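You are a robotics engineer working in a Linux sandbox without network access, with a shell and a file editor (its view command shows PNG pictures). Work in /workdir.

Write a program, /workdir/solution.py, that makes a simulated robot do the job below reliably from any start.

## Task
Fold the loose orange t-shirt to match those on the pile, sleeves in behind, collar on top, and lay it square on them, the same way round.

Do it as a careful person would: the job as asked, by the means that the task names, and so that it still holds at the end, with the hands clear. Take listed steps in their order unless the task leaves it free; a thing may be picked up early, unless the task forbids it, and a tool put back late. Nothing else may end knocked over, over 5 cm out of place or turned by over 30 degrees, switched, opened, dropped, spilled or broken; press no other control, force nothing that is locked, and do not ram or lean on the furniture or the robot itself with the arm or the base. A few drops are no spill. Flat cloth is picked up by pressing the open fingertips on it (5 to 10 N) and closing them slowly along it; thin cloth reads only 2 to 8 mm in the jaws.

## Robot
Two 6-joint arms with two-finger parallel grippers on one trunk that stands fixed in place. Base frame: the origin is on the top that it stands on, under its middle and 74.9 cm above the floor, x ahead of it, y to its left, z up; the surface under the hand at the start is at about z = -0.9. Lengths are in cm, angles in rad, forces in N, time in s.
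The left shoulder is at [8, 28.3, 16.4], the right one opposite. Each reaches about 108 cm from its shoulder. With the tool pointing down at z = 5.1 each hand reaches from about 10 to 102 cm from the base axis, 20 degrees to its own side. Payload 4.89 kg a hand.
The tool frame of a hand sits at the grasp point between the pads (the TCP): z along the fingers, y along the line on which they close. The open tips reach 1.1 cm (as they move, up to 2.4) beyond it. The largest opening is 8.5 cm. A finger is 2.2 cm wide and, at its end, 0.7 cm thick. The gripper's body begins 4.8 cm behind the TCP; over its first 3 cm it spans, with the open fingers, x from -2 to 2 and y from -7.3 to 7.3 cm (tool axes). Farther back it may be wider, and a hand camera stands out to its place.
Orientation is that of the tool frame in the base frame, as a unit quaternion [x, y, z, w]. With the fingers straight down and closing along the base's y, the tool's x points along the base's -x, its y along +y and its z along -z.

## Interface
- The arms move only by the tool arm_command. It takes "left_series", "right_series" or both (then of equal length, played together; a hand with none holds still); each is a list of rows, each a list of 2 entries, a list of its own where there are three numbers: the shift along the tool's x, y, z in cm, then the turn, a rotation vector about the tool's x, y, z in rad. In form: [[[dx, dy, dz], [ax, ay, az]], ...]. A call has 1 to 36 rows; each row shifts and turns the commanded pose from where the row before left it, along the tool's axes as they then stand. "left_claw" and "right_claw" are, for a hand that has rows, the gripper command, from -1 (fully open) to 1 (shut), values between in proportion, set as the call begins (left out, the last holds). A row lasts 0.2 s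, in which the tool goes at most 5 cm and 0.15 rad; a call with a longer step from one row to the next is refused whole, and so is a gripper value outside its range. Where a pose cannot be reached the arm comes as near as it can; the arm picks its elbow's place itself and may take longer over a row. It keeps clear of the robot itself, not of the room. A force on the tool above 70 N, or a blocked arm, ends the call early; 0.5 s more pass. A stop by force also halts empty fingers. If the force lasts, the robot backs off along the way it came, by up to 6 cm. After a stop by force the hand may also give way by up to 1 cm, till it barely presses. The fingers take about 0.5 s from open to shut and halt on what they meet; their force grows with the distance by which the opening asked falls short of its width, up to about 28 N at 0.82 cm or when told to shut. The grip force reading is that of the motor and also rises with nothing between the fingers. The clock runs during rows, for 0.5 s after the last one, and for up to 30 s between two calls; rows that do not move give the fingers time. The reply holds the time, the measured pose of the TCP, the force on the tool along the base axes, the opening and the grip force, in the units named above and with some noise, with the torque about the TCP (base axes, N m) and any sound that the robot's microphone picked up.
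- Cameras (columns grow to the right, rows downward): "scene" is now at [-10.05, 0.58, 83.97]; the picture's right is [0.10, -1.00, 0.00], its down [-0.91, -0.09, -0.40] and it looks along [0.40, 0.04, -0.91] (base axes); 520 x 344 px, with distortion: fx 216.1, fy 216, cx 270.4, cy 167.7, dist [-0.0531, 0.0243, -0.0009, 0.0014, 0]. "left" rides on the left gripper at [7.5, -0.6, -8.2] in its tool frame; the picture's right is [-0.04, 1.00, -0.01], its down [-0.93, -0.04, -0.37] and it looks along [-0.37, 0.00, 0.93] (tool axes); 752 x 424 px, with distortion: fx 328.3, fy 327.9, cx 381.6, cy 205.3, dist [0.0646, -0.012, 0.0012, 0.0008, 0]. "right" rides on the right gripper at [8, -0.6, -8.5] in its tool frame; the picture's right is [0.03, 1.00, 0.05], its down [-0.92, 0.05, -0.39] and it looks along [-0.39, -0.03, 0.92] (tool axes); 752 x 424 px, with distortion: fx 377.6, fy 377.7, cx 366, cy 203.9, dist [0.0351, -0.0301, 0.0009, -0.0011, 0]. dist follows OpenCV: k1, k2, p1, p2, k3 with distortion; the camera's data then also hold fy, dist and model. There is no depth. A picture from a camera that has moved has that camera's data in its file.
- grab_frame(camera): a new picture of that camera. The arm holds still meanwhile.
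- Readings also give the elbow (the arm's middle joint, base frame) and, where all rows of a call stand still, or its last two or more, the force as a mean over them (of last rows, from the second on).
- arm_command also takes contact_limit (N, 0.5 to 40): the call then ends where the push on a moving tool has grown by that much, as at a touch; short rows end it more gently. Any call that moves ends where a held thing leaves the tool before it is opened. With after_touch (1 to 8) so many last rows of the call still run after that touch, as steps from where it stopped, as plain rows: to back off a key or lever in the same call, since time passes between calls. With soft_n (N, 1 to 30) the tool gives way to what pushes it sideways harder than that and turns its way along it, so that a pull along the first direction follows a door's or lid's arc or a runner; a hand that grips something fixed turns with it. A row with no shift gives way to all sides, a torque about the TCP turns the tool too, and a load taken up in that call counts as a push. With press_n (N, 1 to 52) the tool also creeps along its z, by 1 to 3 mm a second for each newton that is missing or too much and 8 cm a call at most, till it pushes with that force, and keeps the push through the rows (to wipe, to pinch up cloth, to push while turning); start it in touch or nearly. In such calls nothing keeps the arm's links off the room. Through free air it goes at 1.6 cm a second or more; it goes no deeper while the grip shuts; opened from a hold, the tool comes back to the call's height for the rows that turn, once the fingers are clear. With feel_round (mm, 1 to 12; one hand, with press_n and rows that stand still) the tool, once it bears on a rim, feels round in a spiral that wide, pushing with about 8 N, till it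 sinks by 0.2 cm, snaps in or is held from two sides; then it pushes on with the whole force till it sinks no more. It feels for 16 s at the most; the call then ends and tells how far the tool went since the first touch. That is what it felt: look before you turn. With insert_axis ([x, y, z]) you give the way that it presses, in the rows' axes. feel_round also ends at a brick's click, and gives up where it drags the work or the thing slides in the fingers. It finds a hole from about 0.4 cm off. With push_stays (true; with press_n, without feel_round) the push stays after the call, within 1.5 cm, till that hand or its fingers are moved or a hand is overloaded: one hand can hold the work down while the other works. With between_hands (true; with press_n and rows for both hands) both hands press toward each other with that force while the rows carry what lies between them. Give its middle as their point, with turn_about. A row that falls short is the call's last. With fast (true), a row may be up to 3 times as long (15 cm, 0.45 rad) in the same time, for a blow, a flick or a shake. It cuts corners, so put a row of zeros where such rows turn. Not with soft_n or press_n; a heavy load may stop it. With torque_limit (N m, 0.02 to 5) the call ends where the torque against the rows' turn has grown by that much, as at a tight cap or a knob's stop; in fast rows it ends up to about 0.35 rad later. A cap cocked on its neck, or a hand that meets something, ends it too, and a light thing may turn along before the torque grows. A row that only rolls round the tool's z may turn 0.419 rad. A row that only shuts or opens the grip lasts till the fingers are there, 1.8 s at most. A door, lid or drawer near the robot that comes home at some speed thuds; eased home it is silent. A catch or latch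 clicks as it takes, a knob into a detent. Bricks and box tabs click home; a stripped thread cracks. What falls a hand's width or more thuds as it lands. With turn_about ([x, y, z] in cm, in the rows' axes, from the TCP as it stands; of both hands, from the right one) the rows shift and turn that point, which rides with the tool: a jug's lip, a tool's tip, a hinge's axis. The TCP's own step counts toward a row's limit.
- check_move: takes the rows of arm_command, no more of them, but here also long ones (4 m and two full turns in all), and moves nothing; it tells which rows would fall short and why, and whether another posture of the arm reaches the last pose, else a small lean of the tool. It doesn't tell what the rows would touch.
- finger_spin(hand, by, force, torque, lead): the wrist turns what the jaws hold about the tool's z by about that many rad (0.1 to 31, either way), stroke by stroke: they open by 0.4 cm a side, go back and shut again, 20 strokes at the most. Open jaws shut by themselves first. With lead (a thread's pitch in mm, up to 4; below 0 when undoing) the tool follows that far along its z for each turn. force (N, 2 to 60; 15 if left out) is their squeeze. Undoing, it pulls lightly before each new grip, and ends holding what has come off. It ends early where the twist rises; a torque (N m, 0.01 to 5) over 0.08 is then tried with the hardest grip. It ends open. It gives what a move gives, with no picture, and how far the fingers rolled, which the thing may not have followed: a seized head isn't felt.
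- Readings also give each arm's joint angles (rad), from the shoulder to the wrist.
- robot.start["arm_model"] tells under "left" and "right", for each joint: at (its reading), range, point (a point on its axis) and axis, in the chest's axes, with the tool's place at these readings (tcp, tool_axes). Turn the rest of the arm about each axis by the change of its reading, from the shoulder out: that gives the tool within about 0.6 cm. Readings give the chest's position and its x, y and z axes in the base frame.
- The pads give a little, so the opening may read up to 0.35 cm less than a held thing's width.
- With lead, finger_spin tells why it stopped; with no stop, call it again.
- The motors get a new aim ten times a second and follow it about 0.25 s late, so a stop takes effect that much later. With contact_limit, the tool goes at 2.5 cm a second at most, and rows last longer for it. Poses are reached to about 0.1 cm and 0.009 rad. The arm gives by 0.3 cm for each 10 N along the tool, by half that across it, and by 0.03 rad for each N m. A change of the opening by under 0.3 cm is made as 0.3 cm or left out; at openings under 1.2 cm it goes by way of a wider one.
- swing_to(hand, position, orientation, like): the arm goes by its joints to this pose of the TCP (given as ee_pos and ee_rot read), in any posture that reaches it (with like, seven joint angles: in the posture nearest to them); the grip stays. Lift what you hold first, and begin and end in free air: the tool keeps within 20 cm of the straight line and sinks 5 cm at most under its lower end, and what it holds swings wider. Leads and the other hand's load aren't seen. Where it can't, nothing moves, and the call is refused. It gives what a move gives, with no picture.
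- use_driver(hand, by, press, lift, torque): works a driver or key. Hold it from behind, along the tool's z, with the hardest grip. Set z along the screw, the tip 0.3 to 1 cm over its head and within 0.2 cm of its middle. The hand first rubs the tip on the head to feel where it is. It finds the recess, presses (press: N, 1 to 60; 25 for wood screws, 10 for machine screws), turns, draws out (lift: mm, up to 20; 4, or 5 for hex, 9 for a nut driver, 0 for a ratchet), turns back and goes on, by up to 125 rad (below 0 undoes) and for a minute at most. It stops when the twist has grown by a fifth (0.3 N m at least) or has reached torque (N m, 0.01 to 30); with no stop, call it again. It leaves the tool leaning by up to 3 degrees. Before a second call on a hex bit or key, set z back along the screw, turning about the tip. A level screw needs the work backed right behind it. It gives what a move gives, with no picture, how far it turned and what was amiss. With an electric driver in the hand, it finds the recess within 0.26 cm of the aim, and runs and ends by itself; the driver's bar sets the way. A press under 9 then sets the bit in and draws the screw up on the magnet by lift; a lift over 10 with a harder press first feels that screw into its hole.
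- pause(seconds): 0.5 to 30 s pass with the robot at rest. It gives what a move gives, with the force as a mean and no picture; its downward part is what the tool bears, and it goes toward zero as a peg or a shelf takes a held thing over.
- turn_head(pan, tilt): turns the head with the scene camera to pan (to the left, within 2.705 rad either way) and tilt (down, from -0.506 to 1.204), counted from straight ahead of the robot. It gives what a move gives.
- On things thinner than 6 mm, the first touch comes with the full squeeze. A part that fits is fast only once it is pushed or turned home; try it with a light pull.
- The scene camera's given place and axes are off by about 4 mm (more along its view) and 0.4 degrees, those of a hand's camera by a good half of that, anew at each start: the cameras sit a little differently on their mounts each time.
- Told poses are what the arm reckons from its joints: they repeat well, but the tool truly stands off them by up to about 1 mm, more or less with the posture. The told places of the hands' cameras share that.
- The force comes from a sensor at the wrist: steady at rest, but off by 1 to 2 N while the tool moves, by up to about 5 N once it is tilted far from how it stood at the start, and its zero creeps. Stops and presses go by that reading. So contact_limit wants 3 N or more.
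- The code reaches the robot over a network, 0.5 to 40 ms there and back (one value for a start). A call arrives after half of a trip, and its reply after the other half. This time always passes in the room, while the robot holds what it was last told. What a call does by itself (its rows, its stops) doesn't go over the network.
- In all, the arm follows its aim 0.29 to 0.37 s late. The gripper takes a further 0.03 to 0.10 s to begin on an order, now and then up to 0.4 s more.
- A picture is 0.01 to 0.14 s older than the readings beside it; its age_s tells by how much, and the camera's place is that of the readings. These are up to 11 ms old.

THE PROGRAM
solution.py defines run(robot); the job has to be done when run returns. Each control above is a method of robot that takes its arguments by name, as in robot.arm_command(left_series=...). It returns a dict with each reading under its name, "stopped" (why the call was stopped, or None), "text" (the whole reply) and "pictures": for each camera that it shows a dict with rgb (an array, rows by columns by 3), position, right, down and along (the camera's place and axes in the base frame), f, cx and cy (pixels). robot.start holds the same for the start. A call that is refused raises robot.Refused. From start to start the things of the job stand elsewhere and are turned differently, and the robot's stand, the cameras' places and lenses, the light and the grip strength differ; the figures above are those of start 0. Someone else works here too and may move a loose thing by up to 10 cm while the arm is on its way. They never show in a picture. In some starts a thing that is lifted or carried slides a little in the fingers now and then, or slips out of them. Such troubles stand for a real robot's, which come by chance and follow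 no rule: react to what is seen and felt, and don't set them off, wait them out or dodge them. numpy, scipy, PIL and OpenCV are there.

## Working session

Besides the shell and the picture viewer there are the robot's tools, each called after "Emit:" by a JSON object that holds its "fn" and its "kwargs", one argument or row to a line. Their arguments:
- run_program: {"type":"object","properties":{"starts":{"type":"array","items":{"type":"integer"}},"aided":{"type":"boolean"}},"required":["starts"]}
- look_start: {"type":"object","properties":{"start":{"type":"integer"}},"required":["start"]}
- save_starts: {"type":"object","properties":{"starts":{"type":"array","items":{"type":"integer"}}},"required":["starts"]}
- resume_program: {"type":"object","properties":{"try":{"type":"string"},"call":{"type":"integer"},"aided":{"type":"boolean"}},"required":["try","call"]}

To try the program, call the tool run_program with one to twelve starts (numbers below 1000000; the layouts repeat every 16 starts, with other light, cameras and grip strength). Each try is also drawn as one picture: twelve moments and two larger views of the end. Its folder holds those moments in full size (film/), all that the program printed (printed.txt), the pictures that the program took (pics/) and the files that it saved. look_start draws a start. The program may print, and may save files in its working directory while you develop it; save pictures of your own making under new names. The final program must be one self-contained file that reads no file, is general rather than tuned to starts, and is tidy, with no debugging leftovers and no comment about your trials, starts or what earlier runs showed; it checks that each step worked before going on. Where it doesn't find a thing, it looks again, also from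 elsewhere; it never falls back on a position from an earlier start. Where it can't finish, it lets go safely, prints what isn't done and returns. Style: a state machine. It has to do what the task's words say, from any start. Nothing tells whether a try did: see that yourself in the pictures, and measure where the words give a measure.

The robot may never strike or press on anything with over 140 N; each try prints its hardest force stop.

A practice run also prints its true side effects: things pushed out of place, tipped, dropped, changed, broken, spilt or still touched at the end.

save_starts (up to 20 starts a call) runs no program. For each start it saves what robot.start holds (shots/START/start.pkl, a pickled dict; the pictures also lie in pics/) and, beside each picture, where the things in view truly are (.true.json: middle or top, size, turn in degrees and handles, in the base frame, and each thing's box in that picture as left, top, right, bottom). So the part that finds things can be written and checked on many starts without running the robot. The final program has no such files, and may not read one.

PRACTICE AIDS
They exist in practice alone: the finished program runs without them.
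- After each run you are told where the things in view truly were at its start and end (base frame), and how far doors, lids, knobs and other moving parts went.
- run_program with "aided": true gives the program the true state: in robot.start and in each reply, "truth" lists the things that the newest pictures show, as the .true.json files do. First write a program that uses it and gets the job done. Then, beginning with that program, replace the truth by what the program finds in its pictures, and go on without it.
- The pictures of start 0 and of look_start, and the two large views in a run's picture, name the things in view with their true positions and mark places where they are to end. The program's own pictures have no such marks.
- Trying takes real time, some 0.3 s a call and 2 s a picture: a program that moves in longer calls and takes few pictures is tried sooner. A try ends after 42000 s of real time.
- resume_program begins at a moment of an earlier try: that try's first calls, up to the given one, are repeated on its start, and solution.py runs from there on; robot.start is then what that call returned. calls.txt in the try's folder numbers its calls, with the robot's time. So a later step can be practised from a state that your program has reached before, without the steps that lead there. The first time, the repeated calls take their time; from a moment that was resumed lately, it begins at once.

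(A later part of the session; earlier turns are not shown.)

View /workdir/pics/m.png

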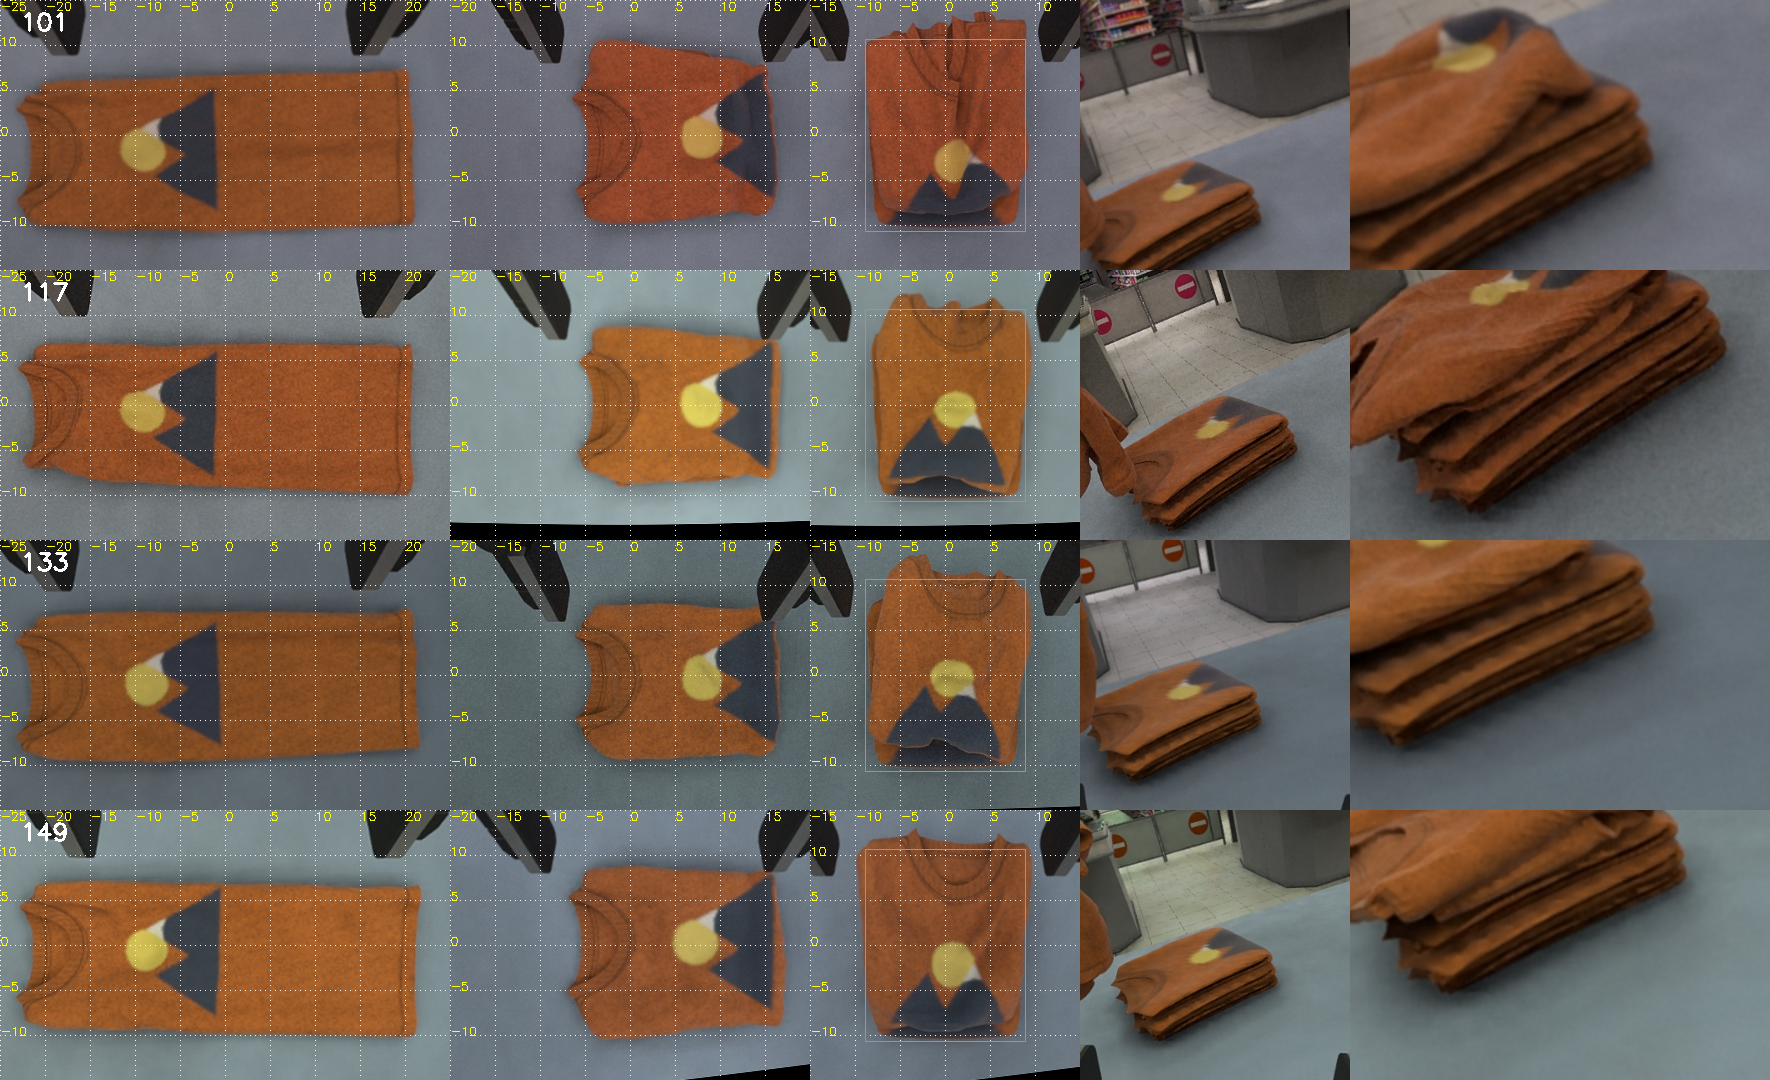

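View /workdir/pics/m2.png

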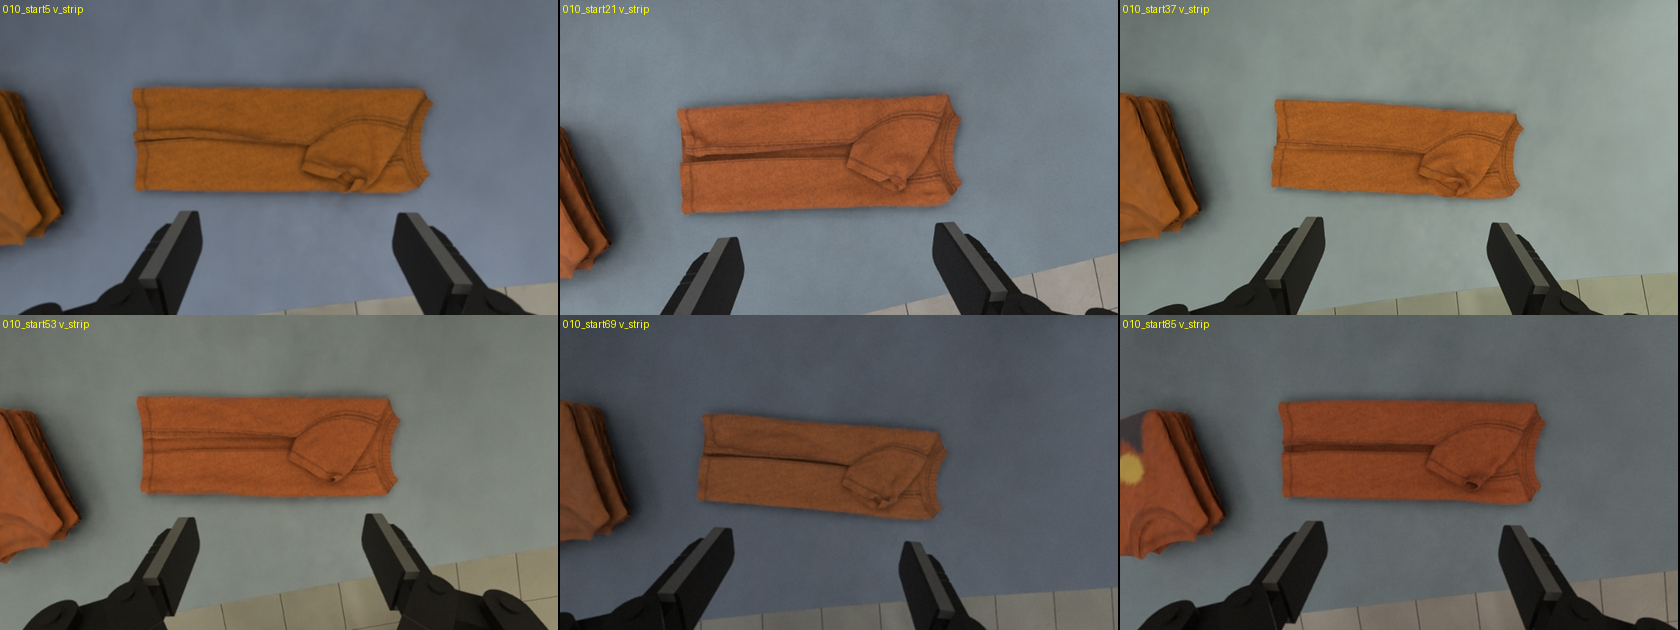

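```bash
cd /workdir && ls . dev runs | head -120 && cat dev/base.py dev/mk.py dev/util.py
```

```text
.:
dev
pics
runs
shots
solution.py
start0

dev:
base.py
cmp.py
e1.py
e2.py
e3.py
e4.py
e5.py
e5a.py
e6.py
e6a.py
mk.py
mont.py
util.py

runs:
002_start1
003_start5
005_start21
005_start37
005_start5
005_start53
006_start21
006_start37
006_start5
006_start53
006_start69
006_start85
007_start11
009_start101
009_start117
009_start133
009_start149
009_start165
009_start181
009_start21
009_start37
009_start5
009_start53
009_start69
009_start85
010_start101
010_start117
010_start133
010_start149
010_start21
010_start37
010_start5
010_start53
010_start69
010_start85
import time, pickle
import numpy as np, cv2
from scipy.spatial.transform import Rotation as Rot, Slerp
HANDS=('left','right')
import builtins
def print(*a,**k):
    with open('log.txt','a') as f: builtins.print(*a,file=f)
def down(yaw,tilt=0.0,tilt_dir=0.0):
    """yaw 0: closes along base y, camera toward base -x. tilt: fingers lean so that they point toward tilt_dir"""
    R=Rot.from_euler('z',yaw)*Rot.from_quat([0,1,0,0])
    ax=np.array([np.sin(tilt_dir),-np.cos(tilt_dir),0])
    return Rot.from_rotvec(ax*tilt)*R
class Bot:
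    def __init__(s,robot):
        s.r=robot; s.last=robot.start; s.cmd={}; s.n=0; s.t0=time.time()
        for h in HANDS: s.sync(h)
    def sync(s,h): s.cmd[h]=(s.pos(h),Rot.from_quat(s.last[h+'_ee_rot']))
    def pos(s,h): return np.array(s.last[h+'_ee_pos'],float)
    def log(s,tag=''):
        l=s.last
        print(f"[{time.time()-s.t0:.0f}s t={l['t']}] {tag} {(l['stopped'] or '')[:60]}",*[f"| {h[0]} {l[h+'_ee_pos']} e{np.linalg.norm(s.cmd[h][0]-s.pos(h)):.1f} F{l[h+'_force']} w{l[h+'_gripper_width']} g{l[h+'_gripper_force']}" for h in HANDS],flush=True)
    def play(s,paths,claw={},tag='',**kw):
        n=max(len(p) for p in paths.values())
        for i in range(0,n,36):
            a=dict(kw)
            for h,path in paths.items():
                path=list(path)+[path[-1]]*(n-len(path)); p,R=s.cmd[h]; rows=[]
                for q,Q in path[i:i+36]:
                    rows.append([R.inv().apply(q-p).tolist(),(R.inv()*Q).as_rotvec().tolist()]); p,R=np.array(q,float),Q
                a[h+'_series']=rows; s.cmd[h]=(p,R)
                if h in claw: a[h+'_claw']=float(claw[h])
            s.last=s.r.arm_command(**a)
            if s.last['stopped'] or 'press_n' in kw:
                for h in paths: s.sync(h)
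            s.log(tag)
            if any(np.linalg.norm(s.cmd[h][0]-s.pos(h))>1.5 for h in paths):
                print('SHORT',s.last['text'].split('head pan')[1],s.last['left_joint angles'],s.last['right_joint angles'])
                for h in paths: s.sync(h)
            if s.last['stopped']: break
        return s.last
    def go(s,goals,step=4.0,turn=0.13,hold=0,**kw):
        n=1
        goals={h:(np.array(q,float),Q if Q is not None else s.cmd[h][1]) for h,(q,Q) in goals.items()}
        for h,(q,Q) in goals.items():
            p,R=s.cmd[h]; n=max(n,int(np.ceil(np.linalg.norm(q-p)/step)),int(np.ceil((R.inv()*Q).magnitude()/turn)))
        paths={}
        for h,(q,Q) in goals.items():
            p,R=s.cmd[h]; v=(R.inv()*Q).as_rotvec()
            paths[h]=[(p+(q-p)*k/n,R*Rot.from_rotvec(v*k/n)) for k in range(1,n+1)]+[(q,Q)]*hold
        return s.play(paths,**kw)
    def stay(s,hands,n=1,**kw): return s.play({h:[s.cmd[h]]*n for h in hands},**kw)
    def pic(s,c):
        r=s.r.grab_frame(camera=c); print(f'[{time.time()-s.t0:.0f}s] pic',c,[(t['own_corners'],t['neck'],t['top_z']) for t in r.get('truth',[]) if t['name']=='orange t-shirt'] if c=='scene' else ''); s.lastpic=r
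        return r['pictures'][c]
def claw_for(w): return 1-2*w/8.5
def look_pose(eye,target,up=(0,0,1)):
    """tool pose that puts the hand camera at eye looking at target"""
    eye=np.array(eye,float);a=np.array(target,float)-eye;a/=np.linalg.norm(a)
    r=np.cross(a,up);r/=np.linalg.norm(r);d=np.cross(a,r)
    C=np.array([[0,1,0],[-.925,0,-.38],[-.38,0,.925]]).T
    R=Rot.from_matrix(np.array([r,d,a]).T@C.T)
    return eye-R.apply([7.7,-.6,-8.3]),R

Z=np.array([0,0,1.])
def dirv(a): return np.array([np.cos(a),np.sin(a),0])
class Frame:
    def __init__(s,o,yaw): s.o=np.array(o,float);s.yaw=yaw;s.v=dirv(yaw);s.u=dirv(yaw-np.pi/2)
    def __call__(s,a,l,z=0): return s.o+a*s.u+l*s.v+z*Z
def true_frame(T):
    sh=[t for t in T if t['name']=='orange t-shirt'][0]
    c=np.array(sh['own_corners']); o=(c[0]+c[1])/2; v=np.array(sh['neck'])-o
    return Frame(o,np.arctan2(v[1],v[0]))
def rows_of(b,paths):
    a={}
    for h,path in paths.items():
        p,R=b.cmd[h]; rows=[]
        for q,Q in path:
            rows.append([R.inv().apply(np.array(q)-p).tolist(),(R.inv()*Q).as_rotvec().tolist()]); p,R=np.array(q,float),Q
        a[h+'_series']=rows
    return a
def lean(d,t): return Rot.from_rotvec(np.array([np.sin(d),-np.cos(d),0])*t)
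def pinch(b,goals,W,N=7,zt=2.0):
    b.go({h:(p+8*Z,R) for h,(p,R) in goals.items()},claw={h:claw_for(W) for h in goals},step=5)
    b.go({h:(p+zt*Z,R) for h,(p,R) in goals.items()},step=2.5)
    b.stay(goals,2,press_n=N,tag='press')
    b.stay(goals,1,press_n=N,claw={h:1 for h in goals},tag='close')
    b.go({h:(b.cmd[h][0]+.6*Z,None) for h in goals},claw={h:1 for h in goals},tag='tight')
def line(p,q,step=2.5,bulge=0):
    p=np.array(p,float);q=np.array(q,float);n=int(np.ceil(np.linalg.norm((q-p)[:2])/step))
    return [p+(q-p)*i/n+np.array([.707,.707,0])*bulge*np.sin(np.pi*i/n) for i in range(1,n+1)]
import sys,glob,pickle
K={}
for f in glob.glob('shots/*/start.pkl'):
    d=pickle.load(open(f,'rb'));K[d['pictures']['scene']['f'],d['pictures']['scene']['cx']]=int(f.split('/')[1])
s=open('dev/base.py').read()+f'\nKEY={K}\n'+'''
def which(robot):
    p=robot.start.get('pictures',{}).get('scene') or robot.grab_frame(camera='scene')['pictures']['scene']
    return KEY.get((p['f'],p['cx']))
'''
for f in sys.argv[1:]: s+=open(f).read()
open('solution.py','w').write(s)
import numpy as np, cv2, json, pickle
from PIL import Image
def load(path):
    d=json.load(open(path[:-4]+'.json'))
    d={k:(np.array(v) if isinstance(v,list) else v) for k,v in d.items()}
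    d['rgb']=np.array(Image.open(path).convert('RGB'));return d
def project(p,P):
    P=np.asarray(P,float)-p['position']
    z=P@p['along'];x=P@p['right']/z;y=P@p['down']/z
    k1,k2,p1,p2,k3=p['dist'];r=x*x+y*y;g=1+k1*r+k2*r*r+k3*r**3
    u=p['f']*(x*g+2*p1*x*y+p2*(r+2*x*x))+p['cx'];v=p['fy']*(y*g+p1*(r+2*y*y)+2*p2*x*y)+p['cy']
    bad=(z<1)|(r>2.6)
    return np.where(bad,-99,u),np.where(bad,-99,v)
def top(p,z,x0=-15,x1=85,y0=-65,y1=65,s=8):
    X,Y=np.meshgrid(np.arange(x1,x0,-1/s),np.arange(y1,y0,-1/s),indexing='ij')
    u,v=project(p,np.stack([X,Y,X*0+z],-1))
    return cv2.remap(p['rgb'],u.astype('f4'),v.astype('f4'),cv2.INTER_CUBIC)
def grid(im,x0=-15,x1=85,y0=-65,y1=65,s=8,step=10):
    im=im.copy()
    for x in range(int(np.ceil(x0/step))*step,int(x1)+1,step):
        r=int((x1-x)*s);im[r:r+1,::4]=255;cv2.putText(im,str(x),(0,r),0,.4,(255,255,0))
    for y in range(int(np.ceil(y0/step))*step,int(y1)+1,step):
        c=int((y1-y)*s);im[::4,c:c+1]=255;cv2.putText(im,str(y),(c,10),0,.4,(255,255,0))
    return im
def local(p,o,yaw,z,a=(-30,30),l=(-5,50),s=14,step=5,g=True):
    v=np.array([np.cos(yaw),np.sin(yaw)]);u=np.array([v[1],-v[0]])
    L,A=np.meshgrid(np.arange(l[1],l[0],-1/s),np.arange(a[0],a[1],1/s),indexing='ij')
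    P=np.stack([o[0]+A*u[0]+L*v[0],o[1]+A*u[1]+L*v[1],A*0+z],-1)
    U,V=project(p,P);im=cv2.remap(p['rgb'],U.astype('f4'),V.astype('f4'),cv2.INTER_CUBIC)
    if g:
      for x in range(int(np.ceil(l[0]/step))*step+step,int(l[1])+1,step):
        r=int((l[1]-x)*s);im[r:r+1,::5]=255;cv2.putText(im,str(x),(0,r),0,.4,(255,255,0))
      for y in range(int(np.ceil(a[0]/step))*step,int(a[1]),step):
        c=int((y-a[0])*s);im[::5,c:c+1]=255;cv2.putText(im,str(y),(c,10),0,.4,(255,255,0))
    return im
```

```bash
cd /workdir && cat dev/e5a.py dev/e6a.py dev/e6.py dev/cmp.py dev/mont.py
```

```text
def truth(b):
    b.pic('scene');return [t for t in b.lastpic['truth'] if t['name']=='orange t-shirt'][0]
def snap(b,c,name):
    p=b.pic(c);cv2.imwrite(f'v_{name}.png',p['rgb'][...,::-1])
    import json;json.dump({k:np.asarray(v).tolist() for k,v in p.items() if k!='rgb'},open(f'v_{name}.json','w'))
def zfold(b,P,Fs,Fh,ds=0,dh=0,tilt=.5):
    z0=P.o[2];R=down(P.yaw);X=54
    pinch(b,{'left':(P(Fs,40.2),R),'right':(P(Fh,2.0),R)},6)
    b.go({'left':(P(0,40.3,38),R),'right':(P(0,1.9,38),R)},step=4)
    def bar(c,yaw,t=0): 
        R=down(yaw,t,np.pi)
        return {'left':(c+19.2*dirv(yaw),R),'right':(c-19.2*dirv(yaw),R)}
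    def run_bar(L,**kw): b.play({h:[x[h] for x in L] for h in HANDS},**kw)
    def lay(L,**kw): run_bar([bar(np.array([X+s,0,z0+h]),np.pi/2,t) for s,h,t in L],**kw)
    c0=P(0,21.1,38);c1=np.array([X+3,0,z0+38]);n=10
    run_bar([bar(c0+(c1-c0)*i/n,P.yaw+(np.pi/2-P.yaw)*i/n) for i in range(1,n+1)])
    e=(-1,3,tilt)
    paths={}
    for h,y,d in (('left',19.2,ds),('right',-19.2,dh)):
        m=(-16.5+d,19-d,0)
        L=list(np.linspace((3,38,0),m,11)[1:])+list(np.linspace(m,e,10)[1:])
        paths[h]=[(np.array([X+s,y,z0+hh]),down(np.pi/2,t,np.pi)) for s,hh,t in L]
    b.play(paths)
    b.stay(HANDS,1,claw={h:claw_for(2.5) for h in HANDS})
    lay(line(e,(e[0]+4,e[1]+2,e[2]),1.5)+line((e[0]+4,e[1]+2,e[2]),(e[0]+4,15,0),2.5))
    b.go({'left':look_pose([X-8,0,42],[X-7.99,0,0],(-1,0,0)),'right':([40,-35,20],down(0))},claw={h:-1 for h in HANDS},step=5)
    snap(b,'left','strip');t=truth(b)
    return Frame([t['neck'][0],t['neck'][1]-43.1,z0],np.pi/2)
def pair(S,s,h,t=0,half=6.3,splay=.3,turn=0):
    """left hand on +u side"""
    out={}
    for hd,sg in (('left',1),('right',-1)):
        yaw=S.yaw-np.pi/2+(np.pi if sg>0 else 0)
        out[hd]=(S(sg*half,s,h),lean(S.yaw,t)*lean(S.yaw+sg*np.pi/2,splay)*down(yaw))
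    return out
def grab2(b,S,l=21.8,W=6):
    g=pair(S,l,.4)
    b.go({'left':(S(12,l+10,20),down(-1.5)),'right':(S(-10,l-12,20),down(0))},step=5)
    pinch(b,g,W)
def half_on_table(b,S,l=21.8):
    grab2(b,S,l)
    def lay(L): 
        L=[pair(S,l+s,h,t) for s,h,t in L];b.play({h:[x[h] for x in L] for h in HANDS})
    lay(line((0,3,0),(14,27,0),3));snap(b,'right','hang2')
    lay(line((14,27,0),(-11,3.5,.5)))
    b.stay(HANDS,1,claw={h:claw_for(3) for h in HANDS})
    lay(line((-11,3.5,.5),(-15,5.5,.5),1.5)+line((-15,5.5,.5),(-15,16,0),2.5))
    b.go({'left':(S(10,l+25,25),down(-1.5))},step=5)
    b.go({'left':(S(10,l+35,25),down(0)),'right':look_pose(S(0,l,32),S(0.01,l,0),(-1,0,0))},claw={h:-1 for h in HANDS},step=5)
    snap(b,'right','half');t=truth(b)
    return Frame([t['neck'][0],t['neck'][1]-9.8,S.o[2]],np.pi/2)
def final(b,Q):
    b.go({'right':look_pose(Q(0,0,32),Q(0,0.01,0),-Q.v)},claw={'right':-1},step=5);snap(b,'right','top');snap(b,'left','side');truth(b)
def playL(b,L,**kw): return b.play({h:[x[h] for x in L] for h in L[0]},**kw)
def tip(p,R): return (np.array(p)-2.4*R.apply([0,0,1]),R)
def route_down(b,P,F=8.7,W2=4,lift=.75,loss=1.0,tilt2=0,W3=5,sl=(23.2,32.3)):
    z0=P.o[2];R=down(P.yaw);X=57
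    pinch(b,{'left':(P(-F,40.2),R),'right':(P(-F,2.0),R)},6)
    b.go({'left':(P(0,40.3,38),R),'right':(P(0,1.9,38),R)},step=4)
    def bar(c,yaw,t=0): 
        R=down(yaw,t,np.pi)
        return {'left':(c+19.2*dirv(yaw),R),'right':(c-19.2*dirv(yaw),R)}
    def lay(L): playL(b,[bar(np.array([X+s,0,z0+h]),np.pi/2,t) for s,h,t in L])
    c0=P(0,21.1,38);c1=np.array([X-36,0,z0+37]);n=10
    playL(b,[bar(c0+(c1-c0)*i/n,P.yaw+(np.pi/2-P.yaw)*i/n) for i in range(1,n+1)])
    e=(-.5,3,.5)
    lay(line((-36,37,0),e,3))
    b.stay(HANDS,1,claw={h:claw_for(2.5) for h in HANDS})
    lay(line(e,(e[0]+4,e[1]+2,e[2]),1.5)+line((e[0]+4,e[1]+2,e[2]),(e[0]+4,15,0),2.5))
    t=truth(b);S=Frame([t['neck'][0],t['neck'][1]-43.1,z0],np.pi/2)
    R=down(np.pi/2)
    G={'left':sl,'right':(15.0,2.0)}
    pinch(b,{h:(S(-a,l),R) for h,(a,l) in G.items()},W2);snap(b,'left','p2l');snap(b,'right','p2r')
    L=[];n=16
    for i in range(1,n+1):
        th=np.pi*i/n;f=i/n
        L.append({h:(S(-F-(a-F)*np.cos(th)-loss*f,l,2.9+.5*f+lift*max(a-F-3,0)*np.sin(th)),down(np.pi/2,tilt2*f,np.pi)) for h,(a,l) in G.items()})
    playL(b,L);snap(b,'right','f2r')
    b.stay(HANDS,1,claw={h:claw_for(2.5) for h in HANDS})
    b.go({h:(b.cmd[h][0]+[3,0,2],None) for h in HANDS},step=1.5)
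    b.go({h:(b.cmd[h][0]+[0,0,10],R) for h in HANDS})
    b.go({'left':look_pose(S(0,22,42),S(0.01,22,0),(-1,0,0)),'right':([40,-35,20],down(0))},claw={h:-1 for h in HANDS},step=5)
    snap(b,'left','strip');t=truth(b);S=Frame([t['neck'][0],t['neck'][1]-43.1,z0],np.pi/2)
    b.go({'left':(S(10,15,20),down(-1.5)),'right':(S(-10,-10,20),down(0))},step=5)
    pr=lambda s,h,t=0:pair(S,s,h,t,half=6,splay=.25)
    pinch(b,pr(2.0,.3),W3)
    n=22;L=[]
    for i in range(1,n+1):
        th=np.pi*i/n;f=i/n
        L.append(pr(21-19*np.cos(th),3.2+1.3*f+13*np.sin(th),.5*-f))
    playL(b,L)
    b.stay(HANDS,1,claw={h:claw_for(3) for h in HANDS})
    playL(b,[pr(*x) for x in line((40,4.5,-.5),(44,6,-.5),1.5)+line((44,6,-.5),(44,16,0))])
    b.go({'left':(S(10,55,25),down(-1.5))},step=5)
    b.go({'left':(S(10,57,25),down(0)),'right':look_pose(S(0,33,32),S(0.01,33,0),(-1,0,0))},claw={h:-1 for h in HANDS},step=5)
    snap(b,'right','half');t=truth(b)
    return Frame([t['neck'][0],t['neck'][1]-9.8,z0],np.pi/2)
def transfer(b,K,Q,flip,tilt=0,depth=6.7,edge=-11.5):
    H='right'
    b.go({'left':look_pose(K.o+[22,32,22],K.o+[0,0,12])},step=5)
    pinch(b,{H:(K(0,edge+depth-4.2,.5),down(0))},8.4,9);snap(b,'left','pinch')
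    b.go({H:(K(0,6,26),down(0))},step=2.5);snap(b,'left','hang')
    yaw=Q.yaw+(np.pi/2 if flip else -np.pi/2);Lh=22.2-depth
    b.go({'left':([50,25,30],down(0))},step=5)
    b.go({H:tip(Q(0,11.5,Lh+3),down(yaw))},hold=3)
    b.go({'left':look_pose([52,-2,22],Q(0,0,8))},step=5);snap(b,'left','hang3')
    e=(-10.8+depth,2.2,tilt)
    P=lambda s,h,t:tip(Q(0,s,h),down(yaw,t,Q.yaw))
    b.play({H:[P(*x) for x in line((11.5,Lh+3,0),(10.8,Lh+.5,0),1.5)+line((10.8,Lh+.5,0),e,2,bulge=1.2)]});snap(b,'left','laid')
    b.stay([H],1,claw={H:claw_for(4 if tilt else 7)})
    m=(e[0]-6,3.5,tilt/3) if tilt else (e[0]-4,4.5,0)
    b.play({H:[P(*x) for x in line(e,m,1.2)+line(m,(m[0]-1,15,0))]})
    final(b,Q)
def run(robot):
    b=Bot(robot); k=which(robot); print('start',k); i=(k-5)//16
    P=true_frame(robot.start['truth'])
    Q=Frame([54.3,-42.8,4.9],np.radians(19.5))
    if i<6: K=route_down(b,P,**[{},dict(tilt2=.6),dict(W2=5.5,tilt2=.6,W3=6.5),dict(W2=3,tilt2=.6,W3=4),dict(tilt2=.6,lift=.5),dict(tilt2=.6,sl=(21.5,34))][i])
    else:
        S=zfold(b,P,8.0,8.4,.7,0) if i%2 else zfold(b,P,8.7,8.0,-.2,.4)
        K=half_on_table(b,S)
    transfer(b,K,Q,i<6,tilt=[0,.6,.6,0][i%4])
import sys,os;sys.path.insert(0,'dev')
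from util import *
run=sys.argv[1];rows=[]
for s in sys.argv[2:]:
    d=f'runs/{run}_start{s}/v_';r=[]
    def add(n,f,w):
        r.append(f(load(d+n+'.png')) if os.path.exists(d+n+'.png') else np.zeros((270,w,3),'u1'))
    add('strip',lambda p:local(p,(47,0),0,.2,a=(-25,25),l=(-15,15),s=9),450)
    add('half',lambda p:local(p,(46,4),0,1.2,a=(-20,20),l=(-15,15),s=9),360)
    add('top',lambda p:local(p,(54.3,-42.8),np.radians(19.5),7,a=(-15,15),l=(-15,15),s=9),270)
    cv2.rectangle(r[-1],(135-80,135-96),(135+80,135+96),(0,255,0),1)
    add('hang3',lambda p:p['rgb'][20:290,240:510],270)
    add('side',lambda p:cv2.resize(p['rgb'][160:295,270:480],None,fx=2,fy=2),420)
    r=np.hstack([x[:270] for x in r])[:,:1770];cv2.putText(r,s,(20,30),0,.8,(255,255,255),2);rows.append(r)
Image.fromarray(np.vstack(rows)).save('pics/m.png')
import sys,glob
from PIL import Image,ImageDraw
out=sys.argv[1];cols=int(sys.argv[2]);w=int(sys.argv[3]);fs=sys.argv[4:]
ims=[Image.open(f).convert('RGB') for f in fs]
h=max(int(i.height*w/i.width) for i in ims[:1])
W=Image.new('RGB',(cols*w,h*((len(ims)+cols-1)//cols)))
for k,(i,f) in enumerate(zip(ims,fs)):
    s=min(w/i.width,h/i.height);i=i.resize((int(i.width*s),int(i.height*s)),Image.LANCZOS)
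    ImageDraw.Draw(i).text((3,3),f.split('/')[1]+' '+f.split('/')[-1][:-4],fill=(255,255,0))
    W.paste(i,(w*(k%cols),h*(k//cols)))
W.save(out)
```

```bash
cd /workdir && python3 dev/cmp.py 010 101 117 133 149 5 21 && ls runs/010_start117 runs/010_start117/* | head -80; cat runs/010_start117/log.txt | cut -c1-250 | tail -40
```

```text
runs/010_start117/calls.txt
runs/010_start117/film.png
runs/010_start117/log.txt
runs/010_start117/printed.txt
runs/010_start117/solution.py
runs/010_start117/v_half.json
runs/010_start117/v_half.png
runs/010_start117/v_hang.json
runs/010_start117/v_hang.png
runs/010_start117/v_hang2.json
runs/010_start117/v_hang2.png
runs/010_start117/v_hang3.json
runs/010_start117/v_hang3.png
runs/010_start117/v_laid.json
runs/010_start117/v_laid.png
runs/010_start117/v_pinch.json
runs/010_start117/v_pinch.png
runs/010_start117/v_side.json
runs/010_start117/v_side.png
runs/010_start117/v_strip.json
runs/010_start117/v_strip.png
runs/010_start117/v_top.json
runs/010_start117/v_top.png

runs/010_start117:
calls.txt
film
film.png
log.txt
pics
printed.txt
solution.py
v_half.json
v_half.png
v_hang.json
v_hang.png
v_hang2.json
v_hang2.png
v_hang3.json
v_hang3.png
v_laid.json
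v_laid.png
v_pinch.json
v_pinch.png
v_side.json
v_side.png
v_strip.json
v_strip.png
v_top.json
v_top.png

runs/010_start117/film:
00_0s.png
01_16s.png
02_22s.png
03_27s.png
04_33s.png
05_44s.png
06_51s.png
07_59s.png
08_64s.png
09_79s.png
10_86s.png
11_89s.png

runs/010_start117/pics:
000_left.json
000_left.png
000_right.json
000_right.png
000_scene.json
000_scene.png
016_left.json
016_left.png
017_scene.json
017_scene.png
027_right.json
027_right.png
035_right.json
035_right.png
[207s t=26.8]   | l [49.8, 0.63, 31.13] e0.3 F[-0.3, -0.3, -0.5] w8.48 g0.0 | r [40.1, -35.06, 19.78] e0.2 F[0.1, 0.0, 0.3] w8.48 g0.1
[209s] pic left 
[209s] pic scene [([[44.1, -21.1, -0.6], [46.8, -20.9, -0.6], [41.9, 13.5, -0.3], [52.1, 12.1, -0.7]], [46.3, 21.5, -0.6], 2.1)]
[211s t=29.8]   | l [58.19, 10.23, 19.12] e0.3 F[0.0, 0.7, -1.0] w8.48 g0.0 | r [36.33, -11.87, 19.15] e0.3 F[0.2, -0.6, 0.3] w8.48 g0.0
[213s t=33.0]   | l [52.5, 0.16, 7.52] e0.3 F[0.7, 1.1, -0.2] w5.99 g0.0 | r [39.94, 0.13, 7.5] e0.4 F[0.7, -1.2, 0.2] w5.99 g0.1
[219s t=34.2]   | l [52.53, 0.16, 1.7] e0.2 F[-0.7, 0.2, 4.1] w5.99 g0.4 | r [39.9, 0.11, 1.72] e0.2 F[-0.2, -1.4, 6.3] w6.05 g1.7
[231s t=35.2] press  | l [52.49, 0.15, 1.68] e0.0 F[0.4, 1.2, 5.5] w6.05 g1.2 | r [39.9, 0.11, 1.72] e0.0 F[-0.3, -1.7, 6.9] w6.05 g1.3
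[264s t=37.5] close  | l [52.69, 0.08, 2.19] e0.0 F[0.4, 0.0, 8.1] w0.76 g30.0 | r [39.86, 0.11, 2.23] e0.0 F[1.8, -1.2, 7.6] w0.68 g21.1
[279s t=38.3] tight  | l [52.59, 0.15, 2.48] e0.3 F[-0.2, 0.0, 0.5] w0.76 g30.1 | r [39.76, 0.08, 2.46] e0.4 F[1.0, -1.1, 0.1] w0.68 g21.3
[319s t=40.9]   | l [52.45, 14.18, 26.2] e0.3 F[0.1, -0.1, -0.4] w0.76 g29.4 | r [39.99, 14.22, 26.03] e0.4 F[1.1, -1.1, -0.9] w0.68 g21.5
[320s] pic right 
[377s t=44.3]   | l [52.51, -10.75, 2.65] e0.3 F[0.8, 1.2, 2.2] w0.76 g28.9 | r [39.98, -10.88, 2.68] e0.3 F[0.7, -1.3, 1.2] w0.68 g21.0
[389s t=45.3]   | l [52.52, -10.76, 2.57] e0.4 F[0.4, 1.3, 1.0] w3.05 g0.0 | r [39.98, -10.88, 2.67] e0.3 F[0.6, -1.8, 0.0] w2.97 g0.0
[399s t=47.5]   | l [52.46, -14.79, 15.18] e0.3 F[-0.1, 0.7, 0.6] w3.05 g0.1 | r [40.05, -14.82, 15.22] e0.2 F[0.7, -0.9, -0.2] w2.97 g0.1
[401s t=50.7]   | l [56.24, 25.21, 24.23] e0.2 F[0.4, 0.8, 0.1] w3.05 g0.1 | r [40.05, -14.82, 15.18] e0.3 F[0.5, -0.9, -0.1] w2.97 g0.1
[403s t=53.7]   | l [56.23, 35.19, 24.3] e0.2 F[0.4, -0.7, 0.0] w8.53 g0.0 | r [50.17, 0.89, 20.47] e0.4 F[-0.7, 0.7, 0.4] w8.53 g0.1
[403s] pic right 
[404s] pic scene [([[42.4, 6.4, 0.0], [48.6, 5.8, -0.5], [40.9, 2.8, 1.3], [48.2, 3.1, 0.4]], [46.0, 9.0, -0.6], 3.1)]
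[406s t=57.4]   | l [62.28, 23.96, 14.74] e0.2 F[2.5, 0.3, 1.1] w8.53 g0.0 | r [50.29, 0.87, 20.47] e0.4 F[-0.3, 0.7, 0.8] w8.53 g0.1
[407s t=58.8]   | l [62.26, 23.97, 14.74] e0.2 F[1.9, 0.0, 0.9] w8.53 g0.1 | r [46.05, -9.79, 7.71] e0.2 F[0.3, 0.2, 0.5] w8.53 g0.1
[413s t=60.0]   | l [62.27, 23.98, 14.74] e0.2 F[2.0, -0.2, 0.9] w8.53 g0.1 | r [45.98, -9.76, 1.67] e0.3 F[-0.4, 0.3, 1.2] w8.53 g0.1
[427s t=61.0] press  | l [62.26, 23.98, 14.74] e0.2 F[2.1, -0.2, 1.0] w8.53 g0.1 | r [46.02, -9.78, 1.4] e0.0 F[-0.7, 0.1, 3.8] w8.53 g0.2
[493s t=64.2] close  | l [62.26, 23.98, 14.75] e0.2 F[2.0, -0.1, 0.9] w8.53 g0.0 | r [46.1, -9.83, 2.58] e0.0 F[0.8, -0.6, 10.3] w1.05 g29.8
[510s t=65.0] tight  | l [62.26, 23.98, 14.74] e0.2 F[1.9, 0.0, 0.8] w8.53 g0.1 | r [46.07, -9.85, 2.85] e0.3 F[1.1, -0.1, 3.0] w1.0 g29.5
[512s] pic left 
[554s t=67.9]   | l [62.26, 23.98, 14.74] e0.2 F[2.1, -0.1, 1.0] w8.53 g0.0 | r [45.85, 5.35, 24.96] e0.5 F[0.3, -0.2, -0.5] w0.97 g28.4
[556s] pic left 
[603s t=71.5]   | l [49.95, 25.02, 29.83] e0.2 F[0.0, 0.2, -0.1] w8.53 g0.0 | r [45.87, 5.33, 24.93] e0.6 F[0.4, 0.0, -0.2] w0.97 g28.5
[643s t=75.3]   | l [49.96, 25.0, 29.83] e0.2 F[0.0, 0.0, -0.2] w8.53 g0.1 | r [65.1, -38.85, 25.45] e0.4 F[0.2, 0.2, -0.8] w0.92 g26.9
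[678s t=79.0]   | l [51.52, -4.8, 18.15] e7.1 F[1.5, -0.4, 0.6] w8.53 g0.1 | r [65.09, -38.85, 25.46] e0.4 F[0.2, 0.3, -0.6] w0.92 g27.0
SHORT , tilt: [0.227, 1.068] [0.188, 0.562, 0.0, 2.028, 2.758, 0.106, 1.515] [-0.175, 0.222, 0.0, 1.559, 1.778, 1.574, 1.056]
[679s] pic left 
[735s t=82.3]   | l [51.54, -4.77, 18.15] e0.0 F[0.7, -0.6, 0.7] w8.53 g0.0 | r [50.41, -44.13, 9.27] e0.2 F[0.8, 0.2, 0.8] w0.92 g26.9
[736s] pic left 
[750s t=83.5]   | l [51.54, -4.77, 18.15] e0.0 F[0.6, -0.3, 0.8] w8.53 g0.1 | r [50.38, -44.12, 9.25] e0.3 F[0.2, -0.1, 0.4] w7.07 g0.1
[756s t=85.9]   | l [51.54, -4.77, 18.14] e0.0 F[0.6, -0.6, 0.7] w8.53 g0.1 | r [45.66, -45.76, 22.06] e0.3 F[0.1, -0.1, -0.2] w7.07 g0.0
[758s t=89.1]   | l [51.54, -4.76, 18.15] e0.0 F[0.6, -0.3, 0.7] w8.53 g0.1 | r [57.82, -40.77, 26.01] e0.3 F[-0.4, 1.2, 0.8] w8.53 g0.1
[759s] pic right 
[760s] pic left 
[760s] pic scene [([[62.5, -38.1, 8.2], [63.0, -41.6, 6.0], [59.1, -36.0, 7.4], [60.8, -44.1, 7.0]], [65.8, -39.9, 6.1], 9.3)]
```

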